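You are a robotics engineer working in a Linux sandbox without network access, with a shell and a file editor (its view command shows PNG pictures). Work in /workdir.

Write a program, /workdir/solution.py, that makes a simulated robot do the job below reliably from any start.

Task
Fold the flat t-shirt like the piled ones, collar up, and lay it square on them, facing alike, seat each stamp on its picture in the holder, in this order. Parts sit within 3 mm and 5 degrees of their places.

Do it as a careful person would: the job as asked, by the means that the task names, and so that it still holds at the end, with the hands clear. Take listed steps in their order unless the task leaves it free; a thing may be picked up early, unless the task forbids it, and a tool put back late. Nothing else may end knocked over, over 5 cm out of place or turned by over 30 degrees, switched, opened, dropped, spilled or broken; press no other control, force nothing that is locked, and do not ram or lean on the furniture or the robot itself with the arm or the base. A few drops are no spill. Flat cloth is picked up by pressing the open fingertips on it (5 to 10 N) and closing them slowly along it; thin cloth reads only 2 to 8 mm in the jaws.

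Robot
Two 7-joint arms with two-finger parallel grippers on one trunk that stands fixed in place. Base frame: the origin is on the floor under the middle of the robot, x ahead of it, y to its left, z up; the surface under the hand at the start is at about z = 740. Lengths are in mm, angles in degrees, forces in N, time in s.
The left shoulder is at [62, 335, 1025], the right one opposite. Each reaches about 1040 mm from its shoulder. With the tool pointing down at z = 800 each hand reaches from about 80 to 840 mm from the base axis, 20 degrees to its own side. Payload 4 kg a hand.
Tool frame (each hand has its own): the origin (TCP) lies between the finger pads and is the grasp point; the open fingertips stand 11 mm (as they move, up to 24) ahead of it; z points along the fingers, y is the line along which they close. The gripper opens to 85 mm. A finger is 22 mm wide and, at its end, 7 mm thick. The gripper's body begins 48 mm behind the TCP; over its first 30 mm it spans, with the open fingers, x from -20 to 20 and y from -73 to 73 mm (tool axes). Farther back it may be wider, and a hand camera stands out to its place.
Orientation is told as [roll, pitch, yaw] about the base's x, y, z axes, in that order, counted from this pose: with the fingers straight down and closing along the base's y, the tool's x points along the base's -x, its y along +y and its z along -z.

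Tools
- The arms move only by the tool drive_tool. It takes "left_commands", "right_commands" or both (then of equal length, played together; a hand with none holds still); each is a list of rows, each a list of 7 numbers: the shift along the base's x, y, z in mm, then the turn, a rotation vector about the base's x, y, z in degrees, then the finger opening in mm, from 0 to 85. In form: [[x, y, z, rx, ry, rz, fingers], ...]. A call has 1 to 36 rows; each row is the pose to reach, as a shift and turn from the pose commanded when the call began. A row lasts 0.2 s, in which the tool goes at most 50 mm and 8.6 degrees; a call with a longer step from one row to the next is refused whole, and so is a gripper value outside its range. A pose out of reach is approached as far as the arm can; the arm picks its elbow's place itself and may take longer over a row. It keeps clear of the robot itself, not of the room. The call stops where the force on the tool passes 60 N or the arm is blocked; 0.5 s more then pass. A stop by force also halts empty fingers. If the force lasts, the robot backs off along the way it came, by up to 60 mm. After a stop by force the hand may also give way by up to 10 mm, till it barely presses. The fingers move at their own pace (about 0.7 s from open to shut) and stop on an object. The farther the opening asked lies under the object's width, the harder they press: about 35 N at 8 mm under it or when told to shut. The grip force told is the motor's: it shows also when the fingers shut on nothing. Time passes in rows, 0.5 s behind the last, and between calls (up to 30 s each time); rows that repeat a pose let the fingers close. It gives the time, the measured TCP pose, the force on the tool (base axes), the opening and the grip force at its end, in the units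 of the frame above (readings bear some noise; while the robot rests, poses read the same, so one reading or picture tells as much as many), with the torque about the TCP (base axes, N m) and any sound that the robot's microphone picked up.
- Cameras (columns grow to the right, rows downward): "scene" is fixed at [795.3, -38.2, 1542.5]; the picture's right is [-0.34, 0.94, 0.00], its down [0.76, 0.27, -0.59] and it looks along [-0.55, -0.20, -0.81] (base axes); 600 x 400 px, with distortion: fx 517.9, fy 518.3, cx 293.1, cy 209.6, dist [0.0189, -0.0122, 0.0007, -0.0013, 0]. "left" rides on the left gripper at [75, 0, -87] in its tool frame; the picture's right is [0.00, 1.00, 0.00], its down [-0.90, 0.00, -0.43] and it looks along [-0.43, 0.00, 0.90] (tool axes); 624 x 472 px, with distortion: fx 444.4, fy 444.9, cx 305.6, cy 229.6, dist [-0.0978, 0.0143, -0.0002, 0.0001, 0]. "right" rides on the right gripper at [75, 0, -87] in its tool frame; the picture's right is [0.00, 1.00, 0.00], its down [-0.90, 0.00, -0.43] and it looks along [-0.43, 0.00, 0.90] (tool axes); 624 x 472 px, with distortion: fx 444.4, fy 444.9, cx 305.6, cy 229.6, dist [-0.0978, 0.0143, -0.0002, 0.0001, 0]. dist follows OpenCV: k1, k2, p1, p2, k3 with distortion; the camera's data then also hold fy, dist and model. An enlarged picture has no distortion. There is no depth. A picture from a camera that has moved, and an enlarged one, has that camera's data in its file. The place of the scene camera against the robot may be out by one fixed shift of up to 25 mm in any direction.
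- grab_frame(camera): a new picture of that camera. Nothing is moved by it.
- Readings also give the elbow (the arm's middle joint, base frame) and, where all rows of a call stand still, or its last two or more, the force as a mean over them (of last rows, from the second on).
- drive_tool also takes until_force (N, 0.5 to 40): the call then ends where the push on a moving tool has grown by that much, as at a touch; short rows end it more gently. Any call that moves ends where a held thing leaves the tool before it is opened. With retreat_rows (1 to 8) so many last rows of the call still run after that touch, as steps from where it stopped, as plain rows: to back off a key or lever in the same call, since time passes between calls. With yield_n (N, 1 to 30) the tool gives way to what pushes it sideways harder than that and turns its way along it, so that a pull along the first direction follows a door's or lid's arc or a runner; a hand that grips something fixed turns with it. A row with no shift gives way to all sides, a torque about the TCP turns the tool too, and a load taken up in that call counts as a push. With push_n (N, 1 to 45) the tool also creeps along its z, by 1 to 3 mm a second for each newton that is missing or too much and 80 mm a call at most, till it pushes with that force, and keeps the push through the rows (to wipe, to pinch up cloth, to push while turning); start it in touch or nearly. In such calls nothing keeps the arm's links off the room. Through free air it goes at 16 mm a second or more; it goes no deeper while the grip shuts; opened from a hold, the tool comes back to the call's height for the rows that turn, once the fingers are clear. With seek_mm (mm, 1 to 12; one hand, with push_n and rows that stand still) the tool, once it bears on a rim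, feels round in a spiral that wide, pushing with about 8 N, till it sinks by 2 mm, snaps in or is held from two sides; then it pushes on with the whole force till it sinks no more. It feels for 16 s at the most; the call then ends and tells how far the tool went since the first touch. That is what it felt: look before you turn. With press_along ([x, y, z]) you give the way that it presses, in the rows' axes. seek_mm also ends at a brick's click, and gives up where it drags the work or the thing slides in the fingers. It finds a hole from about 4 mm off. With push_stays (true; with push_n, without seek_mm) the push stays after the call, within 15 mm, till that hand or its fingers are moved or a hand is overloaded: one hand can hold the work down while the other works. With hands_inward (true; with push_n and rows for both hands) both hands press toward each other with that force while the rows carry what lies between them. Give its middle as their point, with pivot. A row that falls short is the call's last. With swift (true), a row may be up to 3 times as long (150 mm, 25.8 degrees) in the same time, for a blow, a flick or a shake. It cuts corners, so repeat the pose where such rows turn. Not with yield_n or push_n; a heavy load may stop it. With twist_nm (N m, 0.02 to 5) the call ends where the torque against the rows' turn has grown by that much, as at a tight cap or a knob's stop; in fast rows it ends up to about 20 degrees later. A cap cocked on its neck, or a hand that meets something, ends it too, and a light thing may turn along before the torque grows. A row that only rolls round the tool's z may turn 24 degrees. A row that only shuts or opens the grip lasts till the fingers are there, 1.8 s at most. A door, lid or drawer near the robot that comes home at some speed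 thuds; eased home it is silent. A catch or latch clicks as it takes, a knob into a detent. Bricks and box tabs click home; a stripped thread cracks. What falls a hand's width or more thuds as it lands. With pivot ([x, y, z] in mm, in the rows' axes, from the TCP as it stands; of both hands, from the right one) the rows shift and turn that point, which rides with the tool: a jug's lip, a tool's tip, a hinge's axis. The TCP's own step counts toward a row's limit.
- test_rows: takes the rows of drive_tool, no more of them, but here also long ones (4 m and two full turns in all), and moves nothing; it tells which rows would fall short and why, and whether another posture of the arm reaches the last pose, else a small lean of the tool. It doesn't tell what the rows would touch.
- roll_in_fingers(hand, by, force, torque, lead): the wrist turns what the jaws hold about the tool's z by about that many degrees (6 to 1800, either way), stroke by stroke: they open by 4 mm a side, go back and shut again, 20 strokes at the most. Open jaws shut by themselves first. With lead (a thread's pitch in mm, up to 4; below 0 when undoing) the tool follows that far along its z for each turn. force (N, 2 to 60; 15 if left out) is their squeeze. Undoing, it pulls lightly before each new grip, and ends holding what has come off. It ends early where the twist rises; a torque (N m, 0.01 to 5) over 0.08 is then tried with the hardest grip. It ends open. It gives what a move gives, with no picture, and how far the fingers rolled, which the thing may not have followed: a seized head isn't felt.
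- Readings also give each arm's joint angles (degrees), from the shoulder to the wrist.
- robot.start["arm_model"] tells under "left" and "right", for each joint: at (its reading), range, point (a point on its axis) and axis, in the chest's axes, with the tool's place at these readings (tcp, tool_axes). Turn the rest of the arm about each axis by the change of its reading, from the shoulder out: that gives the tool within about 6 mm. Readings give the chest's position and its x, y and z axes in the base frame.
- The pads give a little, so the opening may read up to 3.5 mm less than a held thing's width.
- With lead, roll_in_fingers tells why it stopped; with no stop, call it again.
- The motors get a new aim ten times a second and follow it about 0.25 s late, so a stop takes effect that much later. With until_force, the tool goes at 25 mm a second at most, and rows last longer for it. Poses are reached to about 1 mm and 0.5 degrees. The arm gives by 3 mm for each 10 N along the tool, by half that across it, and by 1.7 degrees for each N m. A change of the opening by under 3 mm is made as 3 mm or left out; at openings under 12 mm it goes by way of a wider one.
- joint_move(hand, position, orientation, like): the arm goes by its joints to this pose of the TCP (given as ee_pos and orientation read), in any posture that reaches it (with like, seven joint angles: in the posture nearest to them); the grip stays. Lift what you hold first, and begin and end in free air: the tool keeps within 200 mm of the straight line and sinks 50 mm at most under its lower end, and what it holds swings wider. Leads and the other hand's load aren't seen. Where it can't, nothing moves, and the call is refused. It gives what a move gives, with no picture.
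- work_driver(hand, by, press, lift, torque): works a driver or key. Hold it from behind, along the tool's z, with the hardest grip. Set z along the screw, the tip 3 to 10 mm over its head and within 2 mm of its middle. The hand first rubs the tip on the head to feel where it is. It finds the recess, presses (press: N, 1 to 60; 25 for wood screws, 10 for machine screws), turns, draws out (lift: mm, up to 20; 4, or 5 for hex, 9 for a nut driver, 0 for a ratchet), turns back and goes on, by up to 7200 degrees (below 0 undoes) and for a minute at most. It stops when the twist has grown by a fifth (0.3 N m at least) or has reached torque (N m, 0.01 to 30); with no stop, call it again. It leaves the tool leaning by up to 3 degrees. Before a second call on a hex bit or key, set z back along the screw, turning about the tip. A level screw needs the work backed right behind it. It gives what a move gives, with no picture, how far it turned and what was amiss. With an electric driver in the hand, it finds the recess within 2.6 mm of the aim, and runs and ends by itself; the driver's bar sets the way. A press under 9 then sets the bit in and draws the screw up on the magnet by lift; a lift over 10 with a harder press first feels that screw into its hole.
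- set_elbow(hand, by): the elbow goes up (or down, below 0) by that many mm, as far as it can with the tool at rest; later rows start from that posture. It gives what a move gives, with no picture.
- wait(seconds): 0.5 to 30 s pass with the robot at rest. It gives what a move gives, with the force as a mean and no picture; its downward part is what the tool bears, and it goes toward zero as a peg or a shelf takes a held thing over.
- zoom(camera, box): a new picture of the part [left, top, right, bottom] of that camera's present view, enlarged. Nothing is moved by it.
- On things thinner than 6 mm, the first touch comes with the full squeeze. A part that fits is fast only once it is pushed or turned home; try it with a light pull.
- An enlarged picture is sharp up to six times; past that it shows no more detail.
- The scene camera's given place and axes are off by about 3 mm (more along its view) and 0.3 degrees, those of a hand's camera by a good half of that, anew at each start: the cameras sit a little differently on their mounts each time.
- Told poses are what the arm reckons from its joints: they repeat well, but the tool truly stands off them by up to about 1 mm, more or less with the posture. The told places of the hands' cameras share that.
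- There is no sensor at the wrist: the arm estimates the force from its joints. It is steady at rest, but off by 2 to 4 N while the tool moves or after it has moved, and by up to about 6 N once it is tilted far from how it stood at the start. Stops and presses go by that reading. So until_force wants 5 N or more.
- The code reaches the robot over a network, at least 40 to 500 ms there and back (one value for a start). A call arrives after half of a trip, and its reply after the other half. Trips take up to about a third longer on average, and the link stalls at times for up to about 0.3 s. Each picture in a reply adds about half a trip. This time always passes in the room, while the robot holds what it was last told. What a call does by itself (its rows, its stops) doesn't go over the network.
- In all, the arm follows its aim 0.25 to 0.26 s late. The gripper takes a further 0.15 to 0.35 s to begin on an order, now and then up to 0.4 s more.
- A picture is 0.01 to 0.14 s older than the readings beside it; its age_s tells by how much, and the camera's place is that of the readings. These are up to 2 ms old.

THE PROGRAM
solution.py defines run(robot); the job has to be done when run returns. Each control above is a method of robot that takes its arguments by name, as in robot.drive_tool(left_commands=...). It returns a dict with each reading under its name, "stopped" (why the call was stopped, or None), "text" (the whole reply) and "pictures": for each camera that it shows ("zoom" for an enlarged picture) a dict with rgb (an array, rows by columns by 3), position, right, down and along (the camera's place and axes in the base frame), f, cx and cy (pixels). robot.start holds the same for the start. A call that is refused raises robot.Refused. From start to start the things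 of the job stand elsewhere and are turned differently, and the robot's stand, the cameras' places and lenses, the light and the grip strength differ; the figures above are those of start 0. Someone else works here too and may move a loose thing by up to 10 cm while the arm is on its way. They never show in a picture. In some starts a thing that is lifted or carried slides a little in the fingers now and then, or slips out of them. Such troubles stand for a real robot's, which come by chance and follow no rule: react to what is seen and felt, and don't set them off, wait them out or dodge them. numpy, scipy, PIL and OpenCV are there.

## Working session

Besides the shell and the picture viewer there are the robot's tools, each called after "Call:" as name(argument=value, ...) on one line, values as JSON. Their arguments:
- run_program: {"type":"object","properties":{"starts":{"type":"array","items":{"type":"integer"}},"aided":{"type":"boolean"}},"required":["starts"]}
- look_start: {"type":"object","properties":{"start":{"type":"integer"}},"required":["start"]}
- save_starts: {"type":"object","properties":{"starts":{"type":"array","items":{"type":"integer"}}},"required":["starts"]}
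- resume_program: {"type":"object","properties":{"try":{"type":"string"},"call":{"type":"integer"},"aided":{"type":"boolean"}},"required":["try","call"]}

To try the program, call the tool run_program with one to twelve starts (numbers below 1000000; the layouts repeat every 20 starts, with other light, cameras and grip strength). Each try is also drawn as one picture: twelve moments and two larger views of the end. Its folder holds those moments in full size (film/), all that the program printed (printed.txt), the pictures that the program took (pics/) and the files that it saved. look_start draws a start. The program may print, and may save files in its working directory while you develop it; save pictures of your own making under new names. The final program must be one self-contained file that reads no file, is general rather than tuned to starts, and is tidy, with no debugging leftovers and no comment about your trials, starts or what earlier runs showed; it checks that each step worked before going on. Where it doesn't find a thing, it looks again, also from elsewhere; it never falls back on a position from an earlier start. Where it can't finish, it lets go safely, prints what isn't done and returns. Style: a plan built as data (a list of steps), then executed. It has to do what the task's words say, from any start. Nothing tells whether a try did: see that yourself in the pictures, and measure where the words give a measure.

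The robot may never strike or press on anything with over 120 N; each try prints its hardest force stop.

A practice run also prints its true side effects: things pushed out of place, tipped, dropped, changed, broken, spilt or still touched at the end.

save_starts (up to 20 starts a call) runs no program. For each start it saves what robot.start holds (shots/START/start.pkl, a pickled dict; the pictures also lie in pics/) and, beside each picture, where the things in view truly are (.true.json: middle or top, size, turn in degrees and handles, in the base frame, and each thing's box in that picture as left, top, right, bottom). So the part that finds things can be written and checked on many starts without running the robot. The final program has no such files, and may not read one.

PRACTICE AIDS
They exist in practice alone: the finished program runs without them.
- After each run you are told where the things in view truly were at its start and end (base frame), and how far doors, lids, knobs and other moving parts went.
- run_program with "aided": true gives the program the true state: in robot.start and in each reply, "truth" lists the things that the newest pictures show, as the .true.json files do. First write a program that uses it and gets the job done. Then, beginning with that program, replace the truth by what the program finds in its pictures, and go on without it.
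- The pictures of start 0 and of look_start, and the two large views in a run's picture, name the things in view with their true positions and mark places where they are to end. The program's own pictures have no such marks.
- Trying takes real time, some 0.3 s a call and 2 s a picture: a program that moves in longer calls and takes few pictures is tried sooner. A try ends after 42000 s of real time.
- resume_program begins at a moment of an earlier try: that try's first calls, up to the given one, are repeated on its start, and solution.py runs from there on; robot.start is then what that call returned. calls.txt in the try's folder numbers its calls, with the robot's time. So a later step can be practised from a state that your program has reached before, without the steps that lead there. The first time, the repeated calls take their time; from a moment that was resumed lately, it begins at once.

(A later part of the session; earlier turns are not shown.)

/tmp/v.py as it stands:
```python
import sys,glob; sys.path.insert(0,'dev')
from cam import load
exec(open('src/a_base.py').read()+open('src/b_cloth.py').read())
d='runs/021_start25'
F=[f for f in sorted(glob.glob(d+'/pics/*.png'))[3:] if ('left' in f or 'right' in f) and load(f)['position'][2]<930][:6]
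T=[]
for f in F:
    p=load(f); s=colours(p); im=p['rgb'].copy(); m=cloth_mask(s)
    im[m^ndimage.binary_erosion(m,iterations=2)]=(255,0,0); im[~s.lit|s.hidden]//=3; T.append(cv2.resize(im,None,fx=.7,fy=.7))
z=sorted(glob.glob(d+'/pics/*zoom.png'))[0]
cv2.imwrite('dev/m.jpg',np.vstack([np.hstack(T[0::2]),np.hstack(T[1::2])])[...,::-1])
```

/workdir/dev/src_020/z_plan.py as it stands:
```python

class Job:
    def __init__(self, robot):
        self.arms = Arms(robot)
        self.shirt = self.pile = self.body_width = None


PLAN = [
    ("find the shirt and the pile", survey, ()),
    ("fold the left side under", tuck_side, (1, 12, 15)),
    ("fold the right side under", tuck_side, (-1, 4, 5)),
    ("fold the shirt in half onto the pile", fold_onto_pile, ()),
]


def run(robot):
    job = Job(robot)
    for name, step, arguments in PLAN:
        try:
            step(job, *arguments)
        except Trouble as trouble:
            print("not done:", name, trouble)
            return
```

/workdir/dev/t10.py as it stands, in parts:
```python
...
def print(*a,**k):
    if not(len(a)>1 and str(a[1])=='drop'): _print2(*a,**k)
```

```bash
cd /workdir && cat src/a_base.py src/z_plan.py
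```

```text
"""Fold a t-shirt onto its pile, then seat three stamps in their holder.

Lengths are in mm and angles in degrees, in the robot's base frame.
"""
import contextlib
import math
from collections import namedtuple

import cv2
import numpy as np
from scipy import ndimage, optimize
from scipy.spatial.transform import Rotation

HANDS = ("left", "right")
TABLE = 740.0        # height of the table top
FINGERTIP = 24.0     # the shut fingertips stand this far ahead of the TCP
CAMERA_MOUNT = np.array([75.0, 0.0, -87.0])
CAMERA_TILT = 25.0   # with this lean of the tool its camera looks straight down
DOWN = np.diag([-1.0, 1.0, -1.0])
PARK = {"left": np.array([480.0, 200.0, 1080.0]), "right": np.array([450.0, -260.0, 1060.0])}
POSTURE = {"left": [12, 18, -8, 85, 0, 78, -20], "right": [48, 18, 46, 91, -10, 78, 0]}


class Trouble(Exception):
    """A step cannot be finished."""


# ---------------------------------------------------------------- geometry

Pose = namedtuple("Pose", "place axes opening")


def heading(angle):
    return np.array([math.cos(math.radians(angle)), math.sin(math.radians(angle))])


def bearing(vector):
    return math.degrees(math.atan2(vector[1], vector[0]))


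def wrapped(angle, period=360.0):
    return (angle + period / 2) % period - period / 2


def leaning(lean):
    """The rotation that swings downward fingers toward the level vector `lean`, by its length."""
    return Rotation.from_rotvec([lean[1], -lean[0], 0.0], degrees=True).as_matrix()


def tool_axes(yaw, lean=(0.0, 0.0)):
    return leaning(lean) @ Rotation.from_euler("z", yaw, degrees=True).as_matrix() @ DOWN


def attitude(axes):
    """Yaw and lean of tool axes."""
    level = axes[:2, 2]
    lean = level / max(np.linalg.norm(level), 1e-9) * math.degrees(math.acos(np.clip(-axes[2, 2], -1, 1)))
    return np.array([bearing(-(leaning(lean).T @ axes)[:2, 0]), *lean])


def tips_at(point, axes, opening):
    """The pose that has the lowest corner of the fingertips at the height of `point`."""
    corner = np.array([0.0, 0.0, 11.0 * abs(axes[2, 0])])
    return Pose(np.asarray(point, float) + corner - FINGERTIP * axes[:, 2], axes, opening)


def camera_on(spot, eye, height):
    """The pose that has a hand's camera at `height` over the spot `eye`, looking at `spot`, picture top ahead."""
    aim = np.degrees(np.arctan2(np.subtract(spot, eye), height))
    axes = tool_axes(180, [CAMERA_TILT + aim[0], aim[1]])
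    return Pose(np.array([*eye, TABLE + height]) - axes @ CAMERA_MOUNT, axes, 85.0)


class Frame:
    """Level axes: `along` points at the angle, `across` to the left of it."""

    def __init__(self, origin, angle):
        self.origin, self.angle = np.array(origin, float), angle
        self.along, self.across = heading(angle), heading(angle + 90)

    def spot(self, along, across):
        return self.origin + np.multiply.outer(along, self.along) + np.multiply.outer(across, self.across)

    def point(self, along, across, height):
        return np.array([*self.spot(along, across), TABLE + height])

    def local(self, spots):
        return (np.asarray(spots)[..., :2] - self.origin) @ np.array([self.along, self.across]).T


# ---------------------------------------------------------------- the arms

class Arms:
    """Moves the hands through poses and keeps the latest readings."""

    def __init__(self, robot):
        self.robot, self.readings = robot, robot.start
        self.asked = {hand: 85.0 for hand in HANDS}

    def pose(self, hand):
        turn = Rotation.from_euler("xyz", self.readings[hand + "_orientation"], degrees=True)
        return Pose(np.array(self.readings[hand + "_ee_pos"], float), turn.as_matrix() @ DOWN, self.asked[hand])

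    def tips(self, hand):
        pose = self.pose(hand)
        return pose.place + FINGERTIP * pose.axes[:, 2]

    def opening(self, hand):
        return self.readings[hand + "_opening"]

    def picture(self, camera):
        reply = self.robot.grab_frame(camera=camera)
        self.readings = {**self.readings, **reply}
        return reply["pictures"][camera]

    def zoom(self, picture, camera, points):
        """An enlarged picture of the part of `picture` that holds the points."""
        pixels = project(picture, points).reshape(-1, 2)
        corners = np.clip([pixels.min(0), pixels.max(0)], 0, picture["rgb"].shape[1::-1])
        return self.robot.zoom(camera=camera, box=corners.round().astype(int).ravel().tolist())["pictures"]["zoom"]

    def drive(self, rows, **options):
        """Plays one call of poses for each hand in `rows`; tells why it stopped, or None."""
        commands = {}
        for hand, poses in rows.items():
            start = self.pose(hand)
            commands[hand + "_commands"] = [
                [*(pose.place - start.place).tolist(),
                 *Rotation.from_matrix(pose.axes @ start.axes.T).as_rotvec(degrees=True).tolist(),
                 float(pose.opening)] for pose in poses]
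            self.asked[hand] = poses[-1].opening
        self.readings = self.robot.drive_tool(**commands, **options)
        return self.readings["stopped"]

    def rows_through(self, ways, pace):
        hands = [hand for hand in HANDS if any(hand in way for way in ways)]
        last = {hand: self.pose(hand) for hand in hands}
        rows = {hand: [] for hand in hands}
        for way in ways:
            goal = {**last, **way}
            shifts = {hand: goal[hand].place - last[hand].place for hand in hands}
            turns = {hand: wrapped(attitude(goal[hand].axes) - attitude(last[hand].axes)) for hand in hands}
            count = max(1, *(math.ceil(np.linalg.norm(shift) / pace) for shift in shifts.values()),
                        *(math.ceil(np.linalg.norm(turn) / 7.0) for turn in turns.values()))
            for hand in hands:
                for share in np.arange(1, count + 1) / count:
                    yaw, *lean = attitude(last[hand].axes) + share * turns[hand]
                    rows[hand].append(Pose(last[hand].place + share * shifts[hand], tool_axes(yaw, lean),
                                           goal[hand].opening))
            last = goal
        return rows

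    def move(self, *ways, pace=40.0, **options):
        """Goes through the ways, each a dict from hand to pose, at `pace` mm a row; tells why it stopped, or None."""
        rows = self.rows_through(ways, pace)
        count = len(next(iter(rows.values())))
        for first in range(0, count, 36):
            part = {hand: poses[first:first + 36] for hand, poses in rows.items()}
            stopped = self.drive(part, **options)
            if stopped:
                return stopped
            if any(self.miss(hand, poses[-1]) > 12 for hand, poses in part.items()):
                return "a hand fell short of its aim"
        return None

    def miss(self, hand, pose):
        return np.linalg.norm(self.pose(hand).place - pose.place)

    def go(self, *ways, pace=40.0):
        """A move that has to arrive."""
        stopped = self.move(*ways, pace=pace)
        if stopped:
            raise Trouble("a move ended early: " + stopped)

    def shifted(self, hand, shift, opening=None):
        pose = self.pose(hand)
        return Pose(pose.place + shift, pose.axes, pose.opening if opening is None else opening)

    def set_fingers(self, hands, openings, **options):
        """Takes the fingers through the openings while the hands stand still."""
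        return self.drive({hand: [self.shifted(hand, 0.0, opening) for opening in openings] for hand in hands},
                          **options)

    def unwind(self, hand):
        """Takes an arm to its usual posture, with the camera outward and the elbow to the room."""
        self.readings = self.robot.joint_move(hand=hand, position=PARK[hand].tolist(), orientation=[0, 0, 180],
                                              like=POSTURE[hand])

    def take_posture(self):
        """Brings the hands away from the wall, then unwinds the arms."""
        self.go({hand: Pose(PARK[hand], self.pose(hand).axes, 85.0) for hand in HANDS})
        for hand in HANDS:
            self.unwind(hand)

    def rise(self):
        """Raises hands that are low straight up, clear of all that lies on the table."""
        rises = {hand: TABLE + 180 - self.tips(hand)[2] for hand in HANDS}
        if max(rises.values()) > 0:
            self.move({hand: self.shifted(hand, [0, 0, rise]) for hand, rise in rises.items() if rise > 0}, pace=25)

    def let_go(self):
        """Lowers shut hands till what they hold is borne, opens them and raises them."""
        shut = [hand for hand in HANDS if self.asked[hand] < 40]
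        if shut:
            drop = min(self.tips(hand)[2] for hand in shut) - TABLE - 8
            if drop > 0:
                self.move({hand: self.shifted(hand, [0, 0, -drop]) for hand in shut}, pace=5, until_force=6)
            self.set_fingers(shut, [max(self.opening(hand) for hand in shut) + 15])
        self.rise()

    def park(self):
        self.rise()
        self.go({hand: Pose(PARK[hand], tool_axes(250), 85.0) for hand in HANDS})


# ---------------------------------------------------------------- pictures

def project(picture, points):
    """Columns and rows at which points show in a picture; far outside it for points out of view."""
    offset = np.asarray(points, float) - picture["position"]
    depth = np.maximum(offset @ picture["along"], 1e-6)
    x, y = offset @ picture["right"] / depth, offset @ picture["down"] / depth
    k1, k2, p1, p2, k3 = picture.get("dist", np.zeros(5))
    r2 = x * x + y * y
    gain = 1 + r2 * (k1 + r2 * (k2 + r2 * k3))
    column = picture["f"] * (x * gain + 2 * p1 * x * y + p2 * (r2 + 2 * x * x)) + picture["cx"]
    row = picture.get("fy", picture["f"]) * (y * gain + p1 * (r2 + 2 * y * y) + 2 * p2 * x * y) + picture["cy"]
    return np.where((r2 < 1.5)[..., None], np.stack([column, row], -1), -1e4)


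def back_project(picture, pixels, height):
    """The spots, at a height over the table, that pixels show."""
    lens = np.array([[picture["f"], 0, picture["cx"]], [0, picture.get("fy", picture["f"]), picture["cy"]], [0, 0, 1]])
    flat = cv2.undistortPoints(np.array(pixels, float).reshape(-1, 1, 2), lens,
                               np.array(picture.get("dist", np.zeros(5)), float)).reshape(-1, 2)
    rays = flat[:, :1] * picture["right"] + flat[:, 1:] * picture["down"] + picture["along"]
    return (picture["position"] + rays * (TABLE + height - picture["position"][2]) / rays[:, 2:])[:, :2]


def sample(picture, layer, points):
    """Values of a picture-sized layer at an array of points; zero out of view."""
    return ndimage.map_coordinates(layer, np.moveaxis(project(picture, points), -1, 0)[::-1], order=1)


Colours = namedtuple("Colours", "yellow warm lit hidden")


def colours(picture, blur=1.0):
    """How much yellower and warmer than the table each pixel is, and which ones the open black fingers hide."""
    red, green, blue = (cv2.GaussianBlur(picture["rgb"].astype(np.float32), (0, 0), blur) + 4).transpose(2, 0, 1)
    yellow, warm = (2 * green - red - blue) / green, (red - blue) / green
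    bright = np.maximum(np.maximum(red, green), blue)
    lit = bright > 0.3 * np.percentile(bright, 90)
    table = lit & (yellow < 0.22) & (np.abs(warm - 0.1) < 0.4)
    if table.sum() > 500:
        yellow, warm = yellow - np.median(yellow[table]), warm - np.median(warm[table])
    rows, columns = np.indices(lit.shape) / np.reshape(lit.shape, (2, 1, 1))
    fingers = (rows > 0.58) & (np.abs(columns - 0.5) > 0.22)
    labels, _ = ndimage.label(ndimage.binary_opening(fingers & ~lit & (np.abs(warm) < 0.35), iterations=3))
    hidden = np.isin(labels, labels[-1][labels[-1] > 0])
    return Colours(yellow, warm, lit, hidden)


Blob = namedtuple("Blob", "rim area middle whole")


def blobs(picture, mask, hidden, height, least_area):
    """The patches of a mask as seen at a height over the table, largest first."""
    unseen = ndimage.binary_dilation(np.pad(hidden[1:-1, 1:-1], 1, constant_values=True), iterations=4)
    found = []
    for contour in cv2.findContours(mask.astype(np.uint8), cv2.RETR_EXTERNAL, cv2.CHAIN_APPROX_NONE)[0]:
        if len(contour) < 30:
            continue
        rim = back_project(picture, contour, height)
        moments = cv2.moments(rim.astype(np.float32))
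        if moments["m00"] > least_area:
            middle = np.array([moments["m10"], moments["m01"]]) / moments["m00"]
            found.append(Blob(rim, moments["m00"], middle, not unseen[contour[:, 0, 1], contour[:, 0, 0]].any()))
    return sorted(found, key=lambda blob: -blob.area)


def edge_angle(rim, reach=8):
    """The angle, within 45 degrees of the x axis, that most of a rim runs along or across."""
    chords = np.roll(rim, -reach, 0) - np.roll(rim, reach, 0)
    angles = np.degrees(np.arctan2(chords[:, 1], chords[:, 0]))
    trials = np.arange(-45, 45, 0.25)
    votes = np.exp(-(wrapped(angles[:, None] - trials, 90) / 5) ** 2).sum(0)
    return float(trials[votes.argmax()])



# ---------------------------------------------------------------- the plan

class Job:
    """The arms, and what has been seen of the things."""

    def __init__(self, robot):
        self.arms = Arms(robot)
        self.shirt = self.body_width = self.pile = self.pockets = None
        self.shirt_stayed = False   # whether two looks in a row showed the shirt in the same place


def make_room(job):
    job.arms.go({"left": Pose(PARK["left"] + [-30, 200, 0], tool_axes(250), 85.0)})


def clear_hands(job):
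    job.arms.park()


PLAN = [
    ("find the pile and the shirt", survey, ()),
    ("fold the shirt's left side under", tuck_side, (1,)),
    ("fold the shirt's right side under", tuck_side, (-1,)),
    ("fold the shirt in half onto the pile", fold_onto_pile, ()),
    ("check the shirt on the pile", check_pile, ()),
    ("take the left hand aside", make_room, ()),
    ("read the pictures in the holder", read_holder, ()),
    ("find the stamps", find_stamps, ()),
    ("seat the stamp of the right pocket", seat_stamp, (0,)),
    ("seat the stamp of the middle pocket", seat_stamp, (1,)),
    ("seat the stamp of the left pocket", seat_stamp, (2,)),
    ("check the stamps in the holder", check_holder, ()),
    ("take the hands clear", clear_hands, ()),
]


def run(robot):
    job = Job(robot)
    for index, (name, step, arguments) in enumerate(PLAN):
        try:
            step(job, *arguments)
        except Exception as trouble:
            print("stopped, since", trouble)
            print("not done:", "; ".join(name for name, _, _ in PLAN[index:]))
            with contextlib.suppress(robot.Refused):
                job.arms.let_go()
            return
        print("done:", name)
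```

```bash
cd /workdir && cat src/b_cloth.py
```

```text
# ---------------------------------------------------------------- seeing cloth

PILE_TOP = 40.0      # height of the pile over the table
PILE_RIM = 32.0      # height at which its outline shows
LAID_RIM = 54.0      # the same for a shirt laid on it


class Outline:
    """A shirt from above, flat or folded, in a frame at the middle of its near edge that points to the collar."""

    def __init__(self, blob):
        self.middle = blob.middle
        rough = Frame(blob.middle, edge_angle(blob.rim))
        self.trace(blob.rim, Frame(rough.spot(rough.local(blob.rim)[:, 0].min(), 0.0), rough.angle))
        body = np.arange(0.12 * self.length, min(0.8 * self.length, 225))
        centres = (self.edge(1, body) + self.edge(-1, body)) / 2
        slope, offset = np.polyfit(body, centres, 1)
        near = np.median(self.near(offset + np.arange(-60, 60)))
        self.trace(blob.rim, Frame(self.frame.spot(near, offset + slope * near),
                                   self.frame.angle + math.degrees(math.atan(slope))))
        self.collar = self.find_collar()

    def trace(self, rim, frame):
        self.frame, self.rim = frame, frame.local(rim)
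        self.length = self.rim[:, 0].max()

    def extreme(self, axis, sign, places):
        """The rim's outermost coordinate along an axis, at places on the other axis."""
        near = np.abs(self.rim[:, 1 - axis] - np.asarray(places, float)[..., None]) < 1.6
        values = np.where(near, sign * self.rim[:, axis], -np.inf).max(-1)
        return sign * np.where(np.isfinite(values), values, 0.0)

    def edge(self, side, along):
        return self.extreme(1, side, along)

    def near(self, across):
        return self.extreme(0, -1, across)

    def far(self, across):
        return self.extreme(0, 1, across)

    def width(self, first, last):
        along = np.arange(first, last)
        return float(np.median(self.edge(1, along) - self.edge(-1, along)))

    def find_collar(self):
        """How far across the collar's middle lies: it is a notch between two peaks in the far edge."""
        across = np.arange(-160, 161)
        far = ndimage.gaussian_filter1d(self.far(across), 1.5)
        middles = np.arange(70, len(across) - 70)
        peaks = np.max([far[middles - half] + far[middles + half] for half in range(46, 62)], 0) / 2
        return float(across[middles[peaks.argmax()]])


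def cloth_mask(seen):
    return ndimage.binary_opening((seen.yellow > 0.16) & (seen.warm > 0.3) & ~seen.hidden, iterations=2)


def cloth_blobs(picture, height):
    seen = colours(picture)
    return blobs(picture, cloth_mask(seen), seen.hidden, height, 6000)


def overlook(hand, spot):
    """A hand's pose for a view of the table round a spot, clear of the trunk, the wall and the other hand."""
    if hand == "left":
        eye = np.clip(spot, [400, 0], [680, 320])
        return camera_on(eye, eye, 570)
    eye = np.clip(np.add(spot, [100, 0]), [470, -320], [720, 0])
    return camera_on(np.clip(np.subtract(spot, [15, 0]), eye - [150, 110], eye + [0, 110]), eye, 430)


def find_cloth(arms, hand, spots, height, fits):
    """Looks at the spots in turn, and again at any cloth that the picture cuts, till a whole one fits."""
    for spot in spots:
        for _ in range(3):
            arms.move({hand: overlook(hand, spot)})
            found = sorted(cloth_blobs(arms.picture(hand), height), key=lambda blob: np.linalg.norm(blob.middle - spot))
            for blob in found:
                if blob.whole and fits(blob):
                    return Outline(blob)
            cut = [blob for blob in found if not blob.whole and np.linalg.norm(blob.middle - spot) < 250]
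            if not cut:
                break
            spot = cut[0].middle - [25, 0]
    return None


def look_at_shirt(job):
    spots = [(520, 100), (620, 120), (440, 220)]
    if job.shirt:
        spots.insert(0, job.shirt.frame.spot(0.45 * job.shirt.length, 0.0))
    job.arms.go({"right": overlook("right", job.pile.middle)})
    shirt = find_cloth(job.arms, "left", spots, 5.0, lambda blob: blob.area > 45000 and np.ptp(blob.rim[:, 0]) > 300)
    if shirt is None:
        raise Trouble("the shirt is not to be seen lying open")
    job.shirt_stayed = job.shirt is not None and np.linalg.norm(shirt.middle - job.shirt.middle) < 4
    job.shirt = shirt
    LOG("shirt:", job.shirt)


def look_at_pile(job, height=PILE_RIM):
    spots = [(400, -310), (560, -310), (400, -150)]
    if job.pile:
        spots.insert(0, job.pile.middle)
    pile = find_cloth(job.arms, "right", spots, height,
                      lambda blob: blob.area > 25000 and np.ptp(blob.rim, axis=0).max() < 340)
    if pile is None:
        raise Trouble("the pile is not to be seen")
    job.pile = pile
    LOG("pile:", pile)


def lies_as_seen(arms, hand, shirt):
    """Whether, near the fingers, a hand's camera shows no table inside the shirt's outline and no cloth outside."""
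    picture = arms.picture(hand)
    seen = colours(picture)
    pixels = np.argwhere((seen.lit & ~seen.hidden)[::12, ::12]) * 12
    spots = back_project(picture, pixels[:, ::-1], 8.0)
    near = np.linalg.norm(spots - arms.tips(hand)[:2], axis=1) < 130
    rim, pixels = shirt.rim[::4].astype(np.float32), tuple(pixels[near].T)
    depth = np.array([cv2.pointPolygonTest(rim, tuple(spot), True) for spot in shirt.frame.local(spots[near])])
    wrong = (cloth_mask(seen)[pixels] & (depth < -12)) | ((seen.warm[pixels] < 0.22) & (depth > 12))
    LOG("as seen", hand, "%.3f" % wrong.mean())
    return wrong.sum() <= 0.04 * wrong.size


def survey(job):
    """Turns both cameras to the table, well clear of the wall, and finds the pile and the shirt."""
    job.arms.take_posture()
    look_at_pile(job)
    look_at_shirt(job)
    job.body_width = job.shirt.width(30, 200)


# ---------------------------------------------------------------- folding

TUCK_UP = [(15, 70), (55, 130), (115, 172), (175, 180)]   # way of the fold line: inward, and height
TUCK_DOWN = [(150, 150), (60, 62), (30, 35)]
PINCH_LEAN = {"left": 24.0, "right": 2.0}    # of the hands side by side, so that they keep clear of each other
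CARRY_LEAN = {"left": 36.0, "right": 2.0}
SPREAD = {1: (-7, -4), -1: (1, 7)}           # how far outside its pinches each side's fold lands, at hem and shoulder
HAND_SPACING = 120.0                         # of the two pinches on the strip's middle line
GATHER = 14.0                                # each hand draws in by this much while the strip hangs


def pinch(job, spots, axes, opening, least):
    """Presses the open fingertips on the shirt at the spots and closes them along it, on at least so much cloth."""
    arms = job.arms

    def over(height):
        return {hand: tips_at([*spots[hand], TABLE + height], axes[hand], opening) for hand in HANDS}
    arms.go(over(90), over(35))
    if not job.shirt_stayed and not all(lies_as_seen(arms, hand, job.shirt) for hand in HANDS):
        raise Trouble("the shirt has moved")
    arms.go(over(5), pace=10)
    arms.set_fingers(HANDS, [opening, *np.linspace(opening, 0, round(opening / 13) + 1)], push_n=7)
    if min(arms.opening(hand) for hand in HANDS) < least:
        raise Trouble("the pinch holds too little cloth")


def fold_line(job, side, hem_width):
    """The ends of a side's fold line in the shirt's frame; `hem_width` is the width with that side still open."""
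    shirt, half = job.shirt, job.pile.width(40, 170) / 2 - 3
    flap = job.body_width / 2 - half + SPREAD[side][0]
    hem = np.median(shirt.edge(-side, np.arange(15, 60))) + side * (hem_width - flap)
    shoulder = shirt.collar + side * (half - SPREAD[side][1])
    top = max(shirt.far(shoulder + side * 15), shirt.far(shoulder - side * 15) - 15)
    return np.array([[np.clip(shirt.near(hem), -6, 6) + 18, hem], [top - 22, shoulder]])


def is_tucked(shirt, side, ends):
    """Whether a side's edge runs straight and near to its fold line."""
    along = np.arange(*ends[:, 0])
    beyond = side * (shirt.edge(side, along) - np.interp(along, *ends.T))
    LOG("tucked %.0f %.0f" % (beyond.max(), beyond.max() - np.median(beyond)))
    return beyond.max() < min(45, np.median(beyond) + 22)


def swing_under(job, side, ends):
    """Lifts the shirt by a fold line till the side hangs, and lays it down again with the side beneath."""
    arms = job.arms
    spots = dict(zip(("right", "left"), job.shirt.frame.spot(*ends.T)))
    line = Frame(spots["right"], bearing(spots["left"] - spots["right"]))
    axes = {"right": tool_axes(180 + line.angle), "left": tool_axes(180 + line.angle, 22 * line.along)}
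    pinch(job, spots, axes, 42, 1.5)
    held = {hand: line.local(arms.tips(hand))[0] for hand in HANDS}
    held["left"] += 2

    def at(inward, height, opening=0.0):
        return {hand: tips_at(line.point(held[hand], -side * inward, height), axes[hand], opening) for hand in HANDS}
    arms.move(*(at(*way) for way in TUCK_UP), pace=28)
    arms.go(*(at(*way) for way in TUCK_DOWN), pace=25)
    arms.go(at(-2, 10), pace=15)
    arms.set_fingers(HANDS, [20])
    arms.go(at(-6, 40, 20), pace=15)
    arms.go(at(-6, 200, 20))


def tuck_side(job, side):
    """Folds a side of the shirt under, and looks anew each time till it is seen to lie folded."""
    hem_width = job.shirt.width(15, 60)
    for _ in range(4):
        try:
            swing_under(job, side, fold_line(job, side, hem_width))
        except Trouble as trouble:
            print("trying again:", trouble)
            job.arms.let_go()
        look_at_shirt(job)
        if is_tucked(job.shirt, side, fold_line(job, side, hem_width)):
            return
    raise Trouble("the side does not stay folded")


def side_by_side(frame, hand, pitch=0.0, roll=0.0):
    """Axes of a hand on a line across the frame; `roll` goes from 0 at the pinch to 1 for the carry."""
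    lean = PINCH_LEAN[hand] + roll * (CARRY_LEAN[hand] - PINCH_LEAN[hand])
    return leaning(pitch * frame.along) @ tool_axes(270 + frame.angle, -lean * frame.across)


def pinch_middle(job):
    """Pinches the folded strip through all its layers on its middle line, and gives that line's frame."""
    arms = job.arms
    for least in (5.5, 5.5, 3.0, 3.0):
        look_at_pile(job)
        strip, fold = job.shirt, job.shirt.length / 2 - 5
        near_fold = np.arange(fold - 20, fold + 20)
        centre = np.median(strip.edge(1, near_fold) + strip.edge(-1, near_fold)) / 2
        line = Frame(strip.frame.spot(fold, centre), strip.frame.angle)
        axes = {hand: side_by_side(line, hand) for hand in HANDS}
        arms.go({"left": Pose(line.point(0, 170, 300), axes["left"], 60),
                 "right": Pose(line.point(-60, -200, 300), axes["right"], 60)})
        try:
            pinch(job, dict(zip(HANDS, line.spot(0.0, [HAND_SPACING / 2, -HAND_SPACING / 2]))), axes, 80, least)
            return line
        except Trouble as trouble:
            print("trying again:", trouble)
        arms.let_go()
        arms.park()
        look_at_shirt(job)
    raise Trouble("the folded strip cannot be picked up")


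def fold_onto_pile(job):
    """Lifts the strip by its middle line, so that it hangs in half, and lays it on the pile, collar end first.

    While it hangs the hands draw together, or the sleeves' weight would swing the sides open.
    """
    arms = job.arms
    source = pinch_middle(job)
    target = Frame(job.pile.frame.spot(job.pile.length / 2 - 105, 0.0), job.pile.frame.angle)
    held = {hand: source.local(arms.tips(hand))[1] for hand in HANDS}

    def at(frame, along, height, pitch, gather, roll=1.0, opening=0.0):
        return {hand: tips_at(frame.point(along, held[hand] - np.sign(held[hand]) * gather * GATHER, height),
                              side_by_side(frame, hand, pitch, roll), opening) for hand in HANDS}
    arms.go(at(source, 0, 130, 10, 0.7, roll=0.8), at(source, 0, 270, 20, 1), pace=25)
    arms.go(at(target, 260, 270, 28, 1), pace=35)
    arms.go(at(target, 260, PILE_TOP + 202, 28, 1), at(target, 197, PILE_TOP + 148, 18, 1),
            at(target, 118, PILE_TOP + 82, 2, 0.5), pace=20)
    arms.go(at(target, 36, PILE_TOP + 22, -16, 0), pace=18)
    if min(arms.opening(hand) for hand in HANDS) < 1.5:
        raise Trouble("the shirt has slipped from the fingers")
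    arms.set_fingers(HANDS, [26])
    arms.go(at(target, 29, PILE_TOP + 60, -16, 0, opening=26), pace=15)
    arms.go(at(target, 80, PILE_TOP + 190, -8, 0, opening=26))
    arms.park()


def check_pile(job):
    """Compares the laid shirt's outline and collar with the pile as it was."""
    before = job.pile
    look_at_pile(job, LAID_RIM)
    top = job.pile
    rim = before.frame.local(top.frame.spot(*top.rim.T))
    edges = np.abs([rim.min(0) - before.rim.min(0), rim.max(0) - before.rim.max(0)]).max()
    size = np.abs(np.ptp(rim, axis=0) - np.ptp(before.rim, axis=0)).max()
    print("laid shirt: edges within %.0f mm and size within %.0f mm of the pile's, collar %.0f mm off its middle"
          % (edges, size, abs(top.collar)))
    if edges > 60:
        raise Trouble("the shirt does not lie folded on the pile")
    if max(edges, size, abs(top.collar)) > 25:
        print("not done: the shirt is not quite square on the pile")
```

```bash
cd /workdir && cat dev/ev2.py && python3 dev/ev2.py 029 4 && ls runs/029_start211 runs/029_start211/pics runs/029_start211/film
```

```text
"""usage: ev2.py run [cols] -> dev/m.jpg rectified final views with the pile's rectangle (works on clean runs)"""
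import sys,glob,re,json; sys.path.insert(0,'dev')
from cam import load
exec(open('src/a_base.py').read()+open('src/b_cloth.py').read())
tiles=[]
def pile(p,h):
    b=[b for b in cloth_blobs(p,h) if b.whole and b.area>25000 and np.ptp(b.rim,axis=0).max()<340]
    return Outline(b[0]) if b else None
for d in sorted(glob.glob(f'runs/{sys.argv[1]}_*'),key=lambda d:int(d.split('start')[1])):
    ps=[p for p in map(load,sorted(glob.glob(d+'/pics/*_right.png'))) if abs(p['position'][2]-1170)<15]
    if len(ps)<2: continue
    B=pile(ps[-2],PILE_RIM); T=pile(ps[-1],LAID_RIM); F=B.frame; L=B.length; p=ps[-1]
    if T:
        rim=F.local(T.frame.spot(*T.rim.T))
        w=[T.width(a,a+20) for a in (20,70,120,170)]
        print(d[5:],'pile %.0fx%.0f'%(L,np.ptp(B.rim[:,1])),'laid u %.0f..%.0f v %.0f..%.0f'%(rim[:,0].min(),rim[:,0].max(),rim[:,1].min(),rim[:,1].max()),'size %.0fx%.0f'%tuple(np.ptp(rim,axis=0)),'w',np.round(w),'ang %.1f'%(T.frame.angle-F.angle))
    u,v=np.meshgrid(np.arange(270,-40,-.8),np.arange(140,-140,-.8),indexing='ij')
    P=np.concatenate([F.spot(u,v),np.full(u.shape+(1,),TABLE+54)],-1)
    im=np.stack([sample(p,p['rgb'][...,c].astype(np.float32),P) for c in range(3)],-1)
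    im=np.clip(im*200/np.percentile(im,95),0,255).astype(np.uint8).copy()
    px=lambda u,v:(int((140-v)/.8),int((270-u)/.8))
    cv2.rectangle(im,px(L/2+114.5,94.5),px(L/2-114.5,-94.5),(255,0,0),1)
    cv2.putText(im,d[5:],(2,14),0,.45,(0,0,255),1)
    tiles.append(im)
n=int(sys.argv[2]) if len(sys.argv)>2 else 4
while len(tiles)%n: tiles.append(np.zeros_like(tiles[0]))
cv2.imwrite('dev/m.jpg',np.vstack([np.hstack(tiles[i:i+n]) for i in range(0,len(tiles),n)])[...,::-1],[1,92])
029_start200 pile 223x182 laid u -7..229 v -88..101 size 235x189 w [167. 169. 174. 186.] ang 3.6
029_start201 pile 226x183 laid u -13..227 v -100..91 size 240x191 w [174. 178. 187. 189.] ang -0.6
029_start202 pile 226x185 laid u -4..234 v -93..89 size 239x182 w [170. 175. 177. 175.] ang 1.2
029_start203 pile 225x183 laid u -7..226 v -96..114 size 234x210 w [175. 189. 204. 210.] ang 4.4
029_start204 pile 226x183 laid u -1..235 v -95..88 size 236x183 w [163. 172. 175. 180.] ang -1.2
029_start205 pile 226x184 laid u -14..231 v -90..99 size 245x189 w [172. 172. 178. 185.] ang 2.5
029_start206 pile 224x183 laid u -3..234 v -96..104 size 237x200 w [163. 172. 187. 199.] ang 1.5
029_start207 pile 226x184 laid u -4..232 v -96..108 size 235x204 w [184. 180. 202. 200.] ang 3.7
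029_start208 pile 224x183 laid u 2..233 v -92..87 size 230x179 w [169. 175. 178. 177.] ang -0.2
029_start209 pile 225x183 laid u -3..234 v -100..95 size 237x194 w [176. 184. 189. 192.] ang 0.2
029_start210 pile 223x183 laid u -0..228 v -104..100 size 228x203 w [170. 182. 188. 203.] ang 1.0
029_start211 pile 226x186 laid u -6..237 v -87..103 size 243x190 w [166. 172. 180. 185.] ang 3.3
runs/029_start211:
calls.txt
film
film.png
pics
printed.txt
solution.py

runs/029_start211/film:
00_0s.png
01_29s.png
02_49s.png
03_60s.png
04_80s.png
05_97s.png
06_127s.png
07_150s.png
08_176s.png
09_196s.png
10_232s.png
11_258s.png

runs/029_start211/pics:
000_left.json
000_left.png
000_right.json
000_right.png
000_scene.json
000_scene.png
007_right.json
007_right.png
009_right.json
009_right.png
012_left.json
012_left.png
015_left.json
015_left.png
017_left.json
017_left.png
018_right.json
018_right.png
034_left.json
034_left.png
036_left.json
036_left.png
037_right.json
037_right.png
053_left.json
053_left.png
055_right.json
055_right.png
059_left.json
059_left.png
060_right.json
060_right.png
076_right.json
076_right.png
079_right.json
079_right.png
081_zoom.json
081_zoom.png
083_right.json
083_right.png
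086_right.json
086_right.png
088_right.json
088_right.png
090_right.json
090_right.png
095_right.json
095_right.png
098_right.json
098_right.png
100_right.json
100_right.png
109_right.json
109_right.png
111_right.json
111_right.png
122_right.json
122_right.png
124_right.json
124_right.png
126_right.json
126_right.png
131_right.json
131_right.png
133_right.json
133_right.png
135_right.json
135_right.png
144_right.json
144_right.png
146_right.json
146_right.png
148_right.json
148_right.png
151_right.json
151_right.png
155_right.json
155_right.png
157_right.json
157_right.png
159_right.json
159_right.png
168_right.json
168_right.png
170_right.json
170_right.png
172_right.json
172_right.png
174_right.json
174_right.png
```

View /workdir/dev/m.jpg

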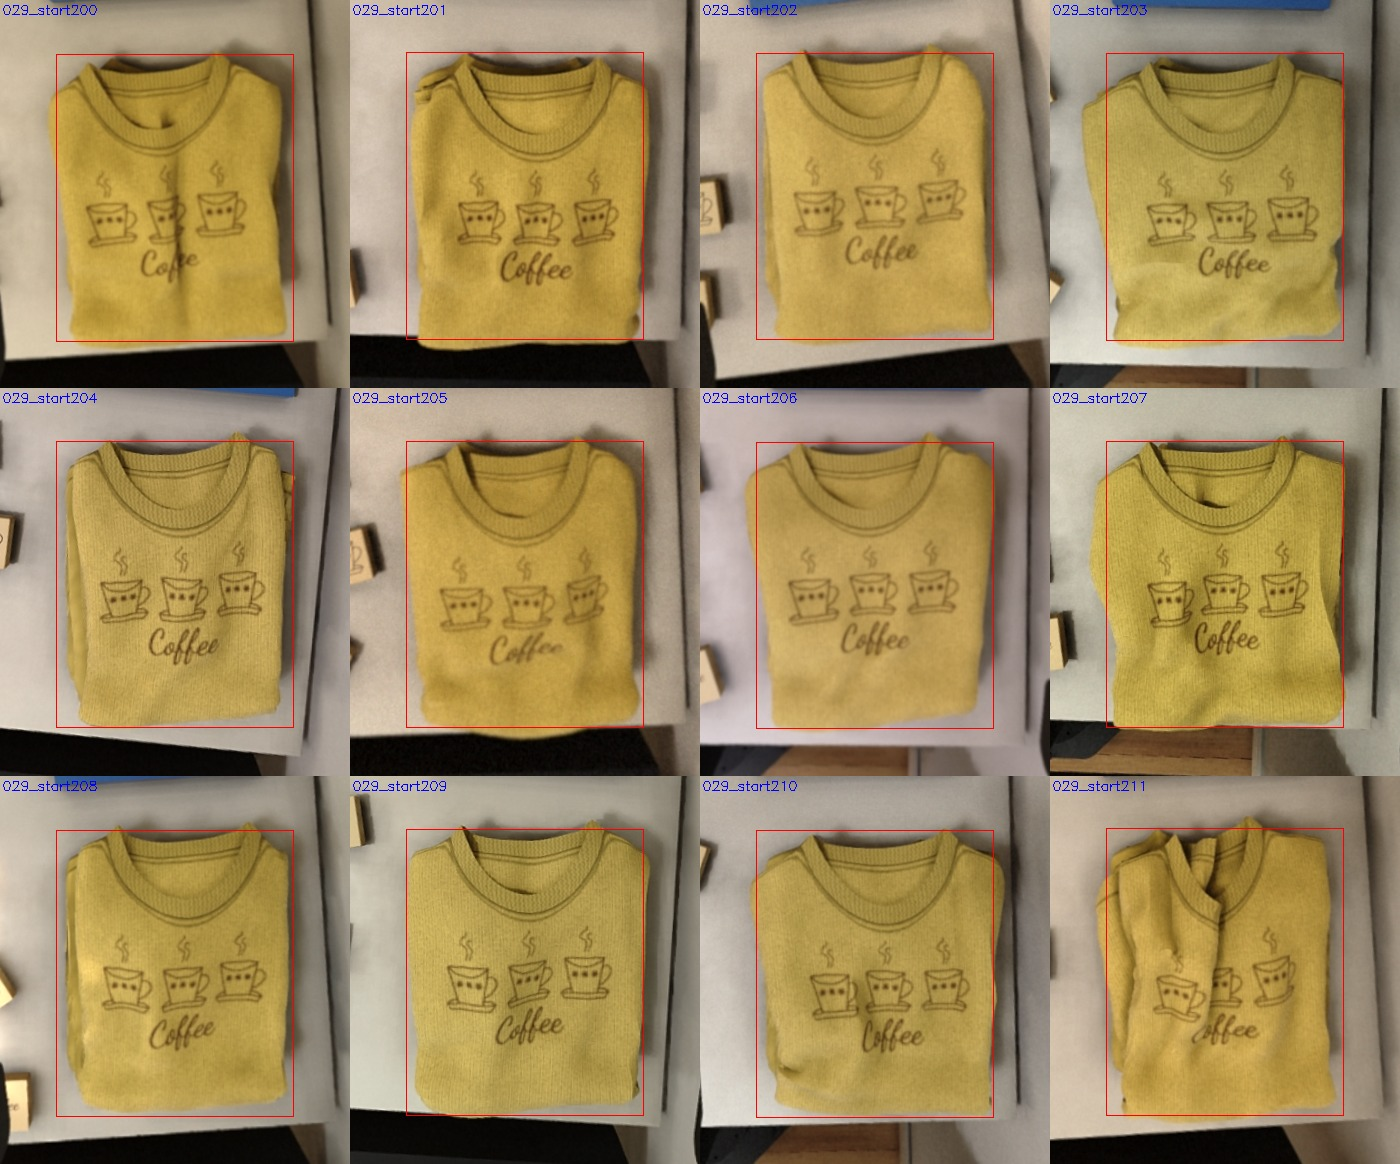

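```bash
cd /workdir && sed -n 55,80p runs/029_start211/calls.txt | cut -c1-260; ls dev; cat build.sh; cat dev/dbg.py; cat dev/t6.py; cat dev/v.py
```

```text
55 130.2 s drive_tool
56 134.4 s drive_tool
57 137.3 s drive_tool
58 137.5 s grab_frame
59 139.4 s drive_tool
60 141.4 s drive_tool
61 141.5 s grab_frame
62 141.7 s zoom
63 144.1 s drive_tool
64 144.2 s grab_frame
65 149.7 s drive_tool
66 149.9 s grab_frame
67 153.0 s drive_tool
68 153.2 s grab_frame
69 156.3 s drive_tool
70 156.5 s grab_frame
71 157.7 s drive_tool
72 159.5 s drive_tool
73 161.3 s drive_tool
74 161.4 s grab_frame
75 167.0 s drive_tool
76 167.1 s grab_frame
77 171.2 s drive_tool
78 171.4 s grab_frame
79 172.3 s drive_tool
80 173.9 s drive_tool
away.py
c_stamps_024.txt
c_stamps_026.txt
c_stamps_old.txt
cam.py
chk_tuck.py
clean_029.txt
dbg.py
e1.py
e2.py
e3.py
e4.py
ev.py
ev2.py
flat.py
kin.py
lib0.py
m.jpg
m2.jpg
m_left.jpg
m_right.jpg
m_scene.jpg
mont.py
noaway.py
prof.py
rec.pkl
rec.py
rec0.pkl
rec2.py
rec3.py
src_020
ss.py
st.py
st2.py
st3.py
strips.py
sum.py
t1.py
t10.py
t2.py
t3.py
t4.py
t5.py
t6.py
t7.py
t8.py
t9.py
tilt.py
v.py
x.py
#!/bin/sh
# no args = clean final build (LOG lines stripped); args = dev tails
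cd /workdir
if [ $# -eq 0 ]; then cat src/*.py | grep -v '^ *LOG(' > solution.py; else cat src/*.py > solution.py; fi
for f in "$@"; do cat dev/$f >> solution.py; done; python3 -m py_compile solution.py

# ---- development only
import time as _time, sys as _sys
_T0=_time.time(); _drive=Arms.drive; _N=[0]; HOOK=[None]; _LOG=open('dbg.txt','w')
def _logged(self,rows,**o):
    r=_drive(self,rows,**o); L=self.readings; f=lambda v:' '.join('%.0f'%x for x in v)
    fr=_sys._getframe(1)
    while fr.f_code.co_name in ('move','go','set_fingers'): fr=fr.f_back
    print('  #%s t%.0f w%.0f'%(fr.f_code.co_name[:8],L['time_s'],_time.time()-_T0),' | '.join('%s %s F %s op %.1f E %s j7 %.0f'%(h[0],f(self.tips(h)),f(L[h+'_force']),L[h+'_opening'],f(L[h+'_elbow']),L[h+'_joint angles'][6]) for h in rows),(r or '')[:160],flush=True,file=_LOG)
    if HOOK[0]: HOOK[0](self,fr.f_code.co_name,rows,o)
    return r
Arms.drive=_logged
def zoom_at(arms,P,half):
    pic=arms.robot.start['pictures'].get('scene') or arms.picture('scene')
    arms.robot.start['pictures']['scene']=pic
    x,y=project(pic,P); r=half*pic['f']/((np.array(P)-pic['position'])@pic['along'])
    x=np.clip(x,r,600-r); y=np.clip(y,r*.75,400-r*.75)
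    if x>-1e3: arms.robot.zoom(camera='scene',box=[int(max(0,x-r)),int(max(0,y-r*.75)),int(min(600,x+r)),int(min(400,y+r*.75))])
def hook_cloth(arms,name,rows,o):
    if name in ('tuck_side','fold_onto_pile') and arms.asked['left']==0:
        P=(arms.tips('left')+arms.tips('right'))/2; P[2]=(P[2]+740)/2
        zoom_at(arms,P,300)
def LOG(*a,quiet=False):
    if not quiet: print(*a,flush=True,file=_LOG)
np.set_printoptions(suppress=True,precision=1,linewidth=200)
Outline.__str__=lambda self:"%.0f x %.0f mm at %.0f, %.0f, turned %.1f degrees"%(self.length,np.ptp(self.rim[:,1]),*self.frame.spot(self.length/2,0.0),self.frame.angle)

import os as _os
def _variant(job):
    s=int(_os.getcwd().split('start')[-1])
    n=VARIANTS.get(s,''); TUNE.update(KINDS.get(n,{})); LOG('variant',s,n)
    if 'lean' in TUNE:
        v=TUNE['lean']; PINCH_LEAN.update(left=v[0],right=v[2]); CARRY_LEAN.update(left=v[1],right=v[3])
def _truth(job,frame,cam):
    r=job.arms.robot.grab_frame(camera=cam)
    for t in r.get('truth',[]):
        if 'stamped' in t['name']: LOG('TRUTH top',t['top_z'],'corners',*[(*frame.local(c).round().astype(int).tolist(),int(c[2]-740)) for c in t['own_corners']+[t['neck']]])
def _strip(job):
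    s=job.shirt; _truth(job,Frame(s.frame.spot(0,s.collar),s.frame.angle),'scene')
def _before(job):
    job.F=F=job.pile.frame; LOG('PILE',*F.origin,F.angle,job.pile.length,job.pile.width(40,170))
def _eval(job):
    F=job.F; _truth(job,F,'right')
    job.arms.move({'right':Pose(np.array([700,-330,1060.]),tool_axes(180),85)})
    ax=tool_axes(270,(0,-52))
    job.arms.move({'left':Pose(F.point(115,260,260),ax,85)},{'left':Pose(F.point(115,230,75),ax,85)})
    job.arms.picture('left')
    job.arms.move({'left':Pose(F.point(115,260,260),ax,85)}); job.arms.park()
def _hook(arms,name,rows,o):
    if name=='pinch' and arms.asked['left']==0 and attitude(arms.pose('left').axes)[0]%360>230:
        zoom_at(arms,(arms.tips('left')+arms.tips('right'))/2+[0,0,100],200)
#HOOK[0]=_hook
PLAN=[("v",_variant,())]+PLAN[:3]+[("s",_strip,())]+PLAN[3:4]+[("b",_before,())]+PLAN[4:5]+[("e",_eval,())]+PLAN[5:]
_print=print
def print(*a,**k):
    if not(a and a[0]=='done:'): _print(*a,**k)

KINDS=dict(H={},I=dict(spread={1:(-10,-7),-1:(-2,4)},far={1:1.0,-1:1.06},gather=16),J=dict(gather=10))
VARIANTS={40:'H',64:'H',97:'H',48:'H',60:'I',84:'I',117:'I',68:'I',80:'J',104:'J',137:'J',88:'J'}
```

View /workdir/runs/029_start211/film.png

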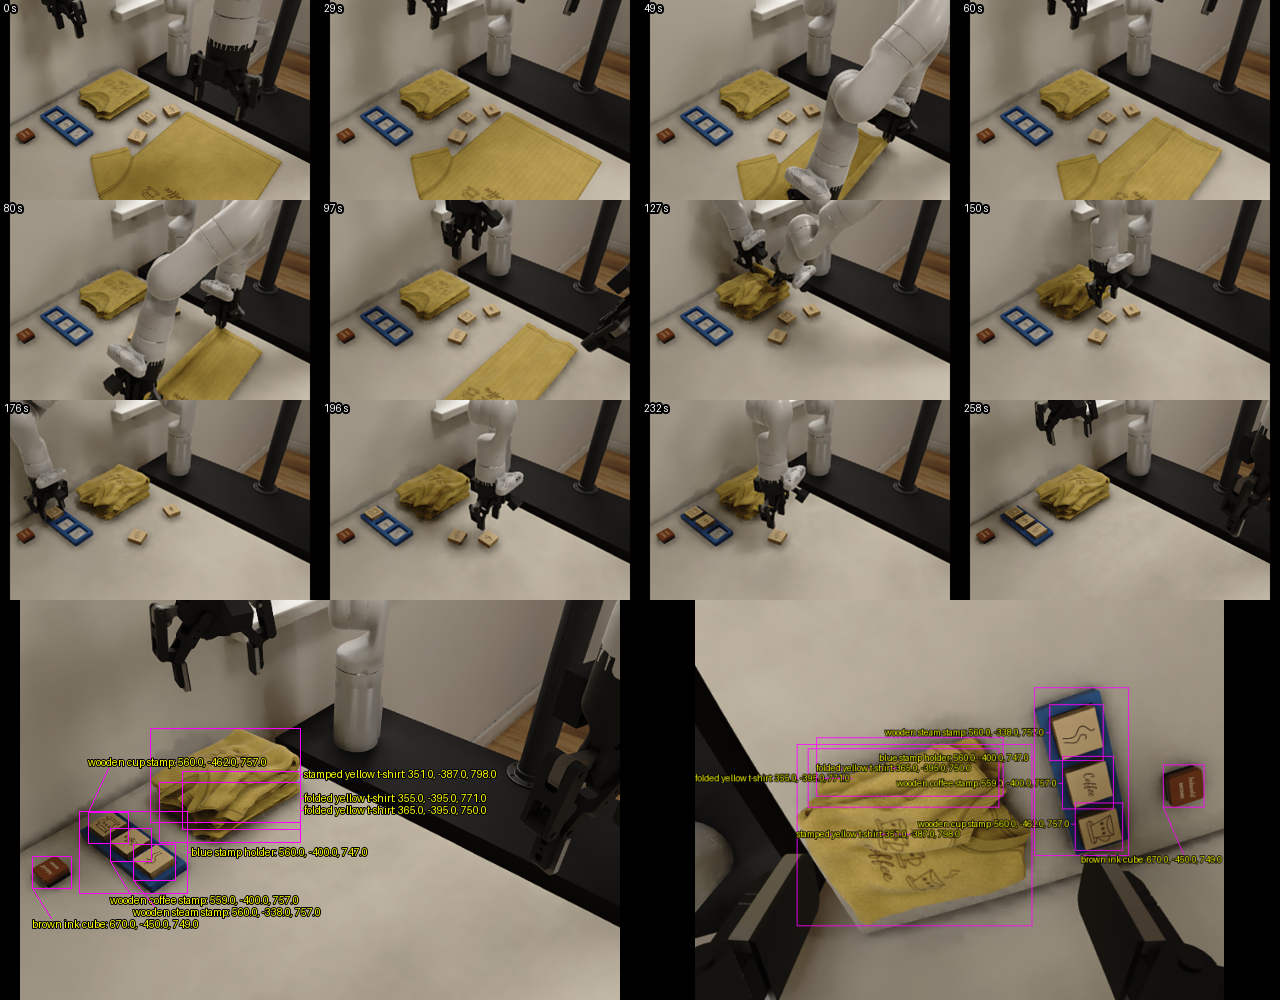

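```bash
cd /workdir && python3 - <<'E'
from PIL import Image
fs=['runs/029_start211/film/06_127s.png','runs/029_start211/film/04_80s.png','runs/029_start211/film/09_196s.png','runs/029_start211/film/08_176s.png']
ims=[Image.open(f).convert('RGB') for f in fs]
print(ims[0].size)
W,H=ims[0].size
o=Image.new('RGB',(1600,1066))
for i,im in enumerate(ims): o.paste(im.resize((800,533),Image.LANCZOS),((i%2)*800,(i//2)*533))
o.save('dev/m.jpg',quality=90)
E
ls runs | tail -50 | tr '\n' ' '; ls runs/020_*/pics | head -60 | tr '\n' ' '
```

```text
(640, 400)
023_start64 023_start68 023_start80 023_start9 024_start10 024_start11 024_start16 024_start2 024_start3 024_start6 024_start60 024_start7 025_start10 025_start11 025_start16 025_start2 025_start3 025_start6 025_start60 025_start7 026_start3 027_start16 027_start2 027_start3 027_start6 027_start7 027_start8 028_start0 028_start1 028_start11 028_start16 028_start2 028_start3 028_start4 028_start5 028_start6 028_start7 028_start8 029_start200 029_start201 029_start202 029_start203 029_start204 029_start205 029_start206 029_start207 029_start208 029_start209 029_start210 029_start211 runs/020_start12/pics: 000_left.json 000_left.png 000_right.json 000_right.png 000_scene.json 000_scene.png 007_right.json 007_right.png 009_left.json 009_left.png 012_left.json 012_left.png 029_left.json 029_left.png 030_scene.json 030_scene.png 047_left.json 047_left.png 048_scene.json 048_scene.png 050_right.json 050_right.png 058_zoom.json 058_zoom.png 061_zoom.json 061_zoom.png 063_zoom.json 063_zoom.png 065_zoom.json 065_zoom.png 073_right.json 073_right.png 074_right.json 074_right.png 075_zoom.json 075_zoom.png 079_left.json 079_left.png  runs/020_start17/pics: 000_left.json 000_left.png 000_right.json 000_right.png 000_scene.json 000_scene.png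 007_right.json 007_right.png 009_left.json 009_left.png 026_left.json 026_left.png 027_scene.json 027_scene.png 044_left.json 044_left.png 045_scene.json 045_scene.png 047_right.json 
```

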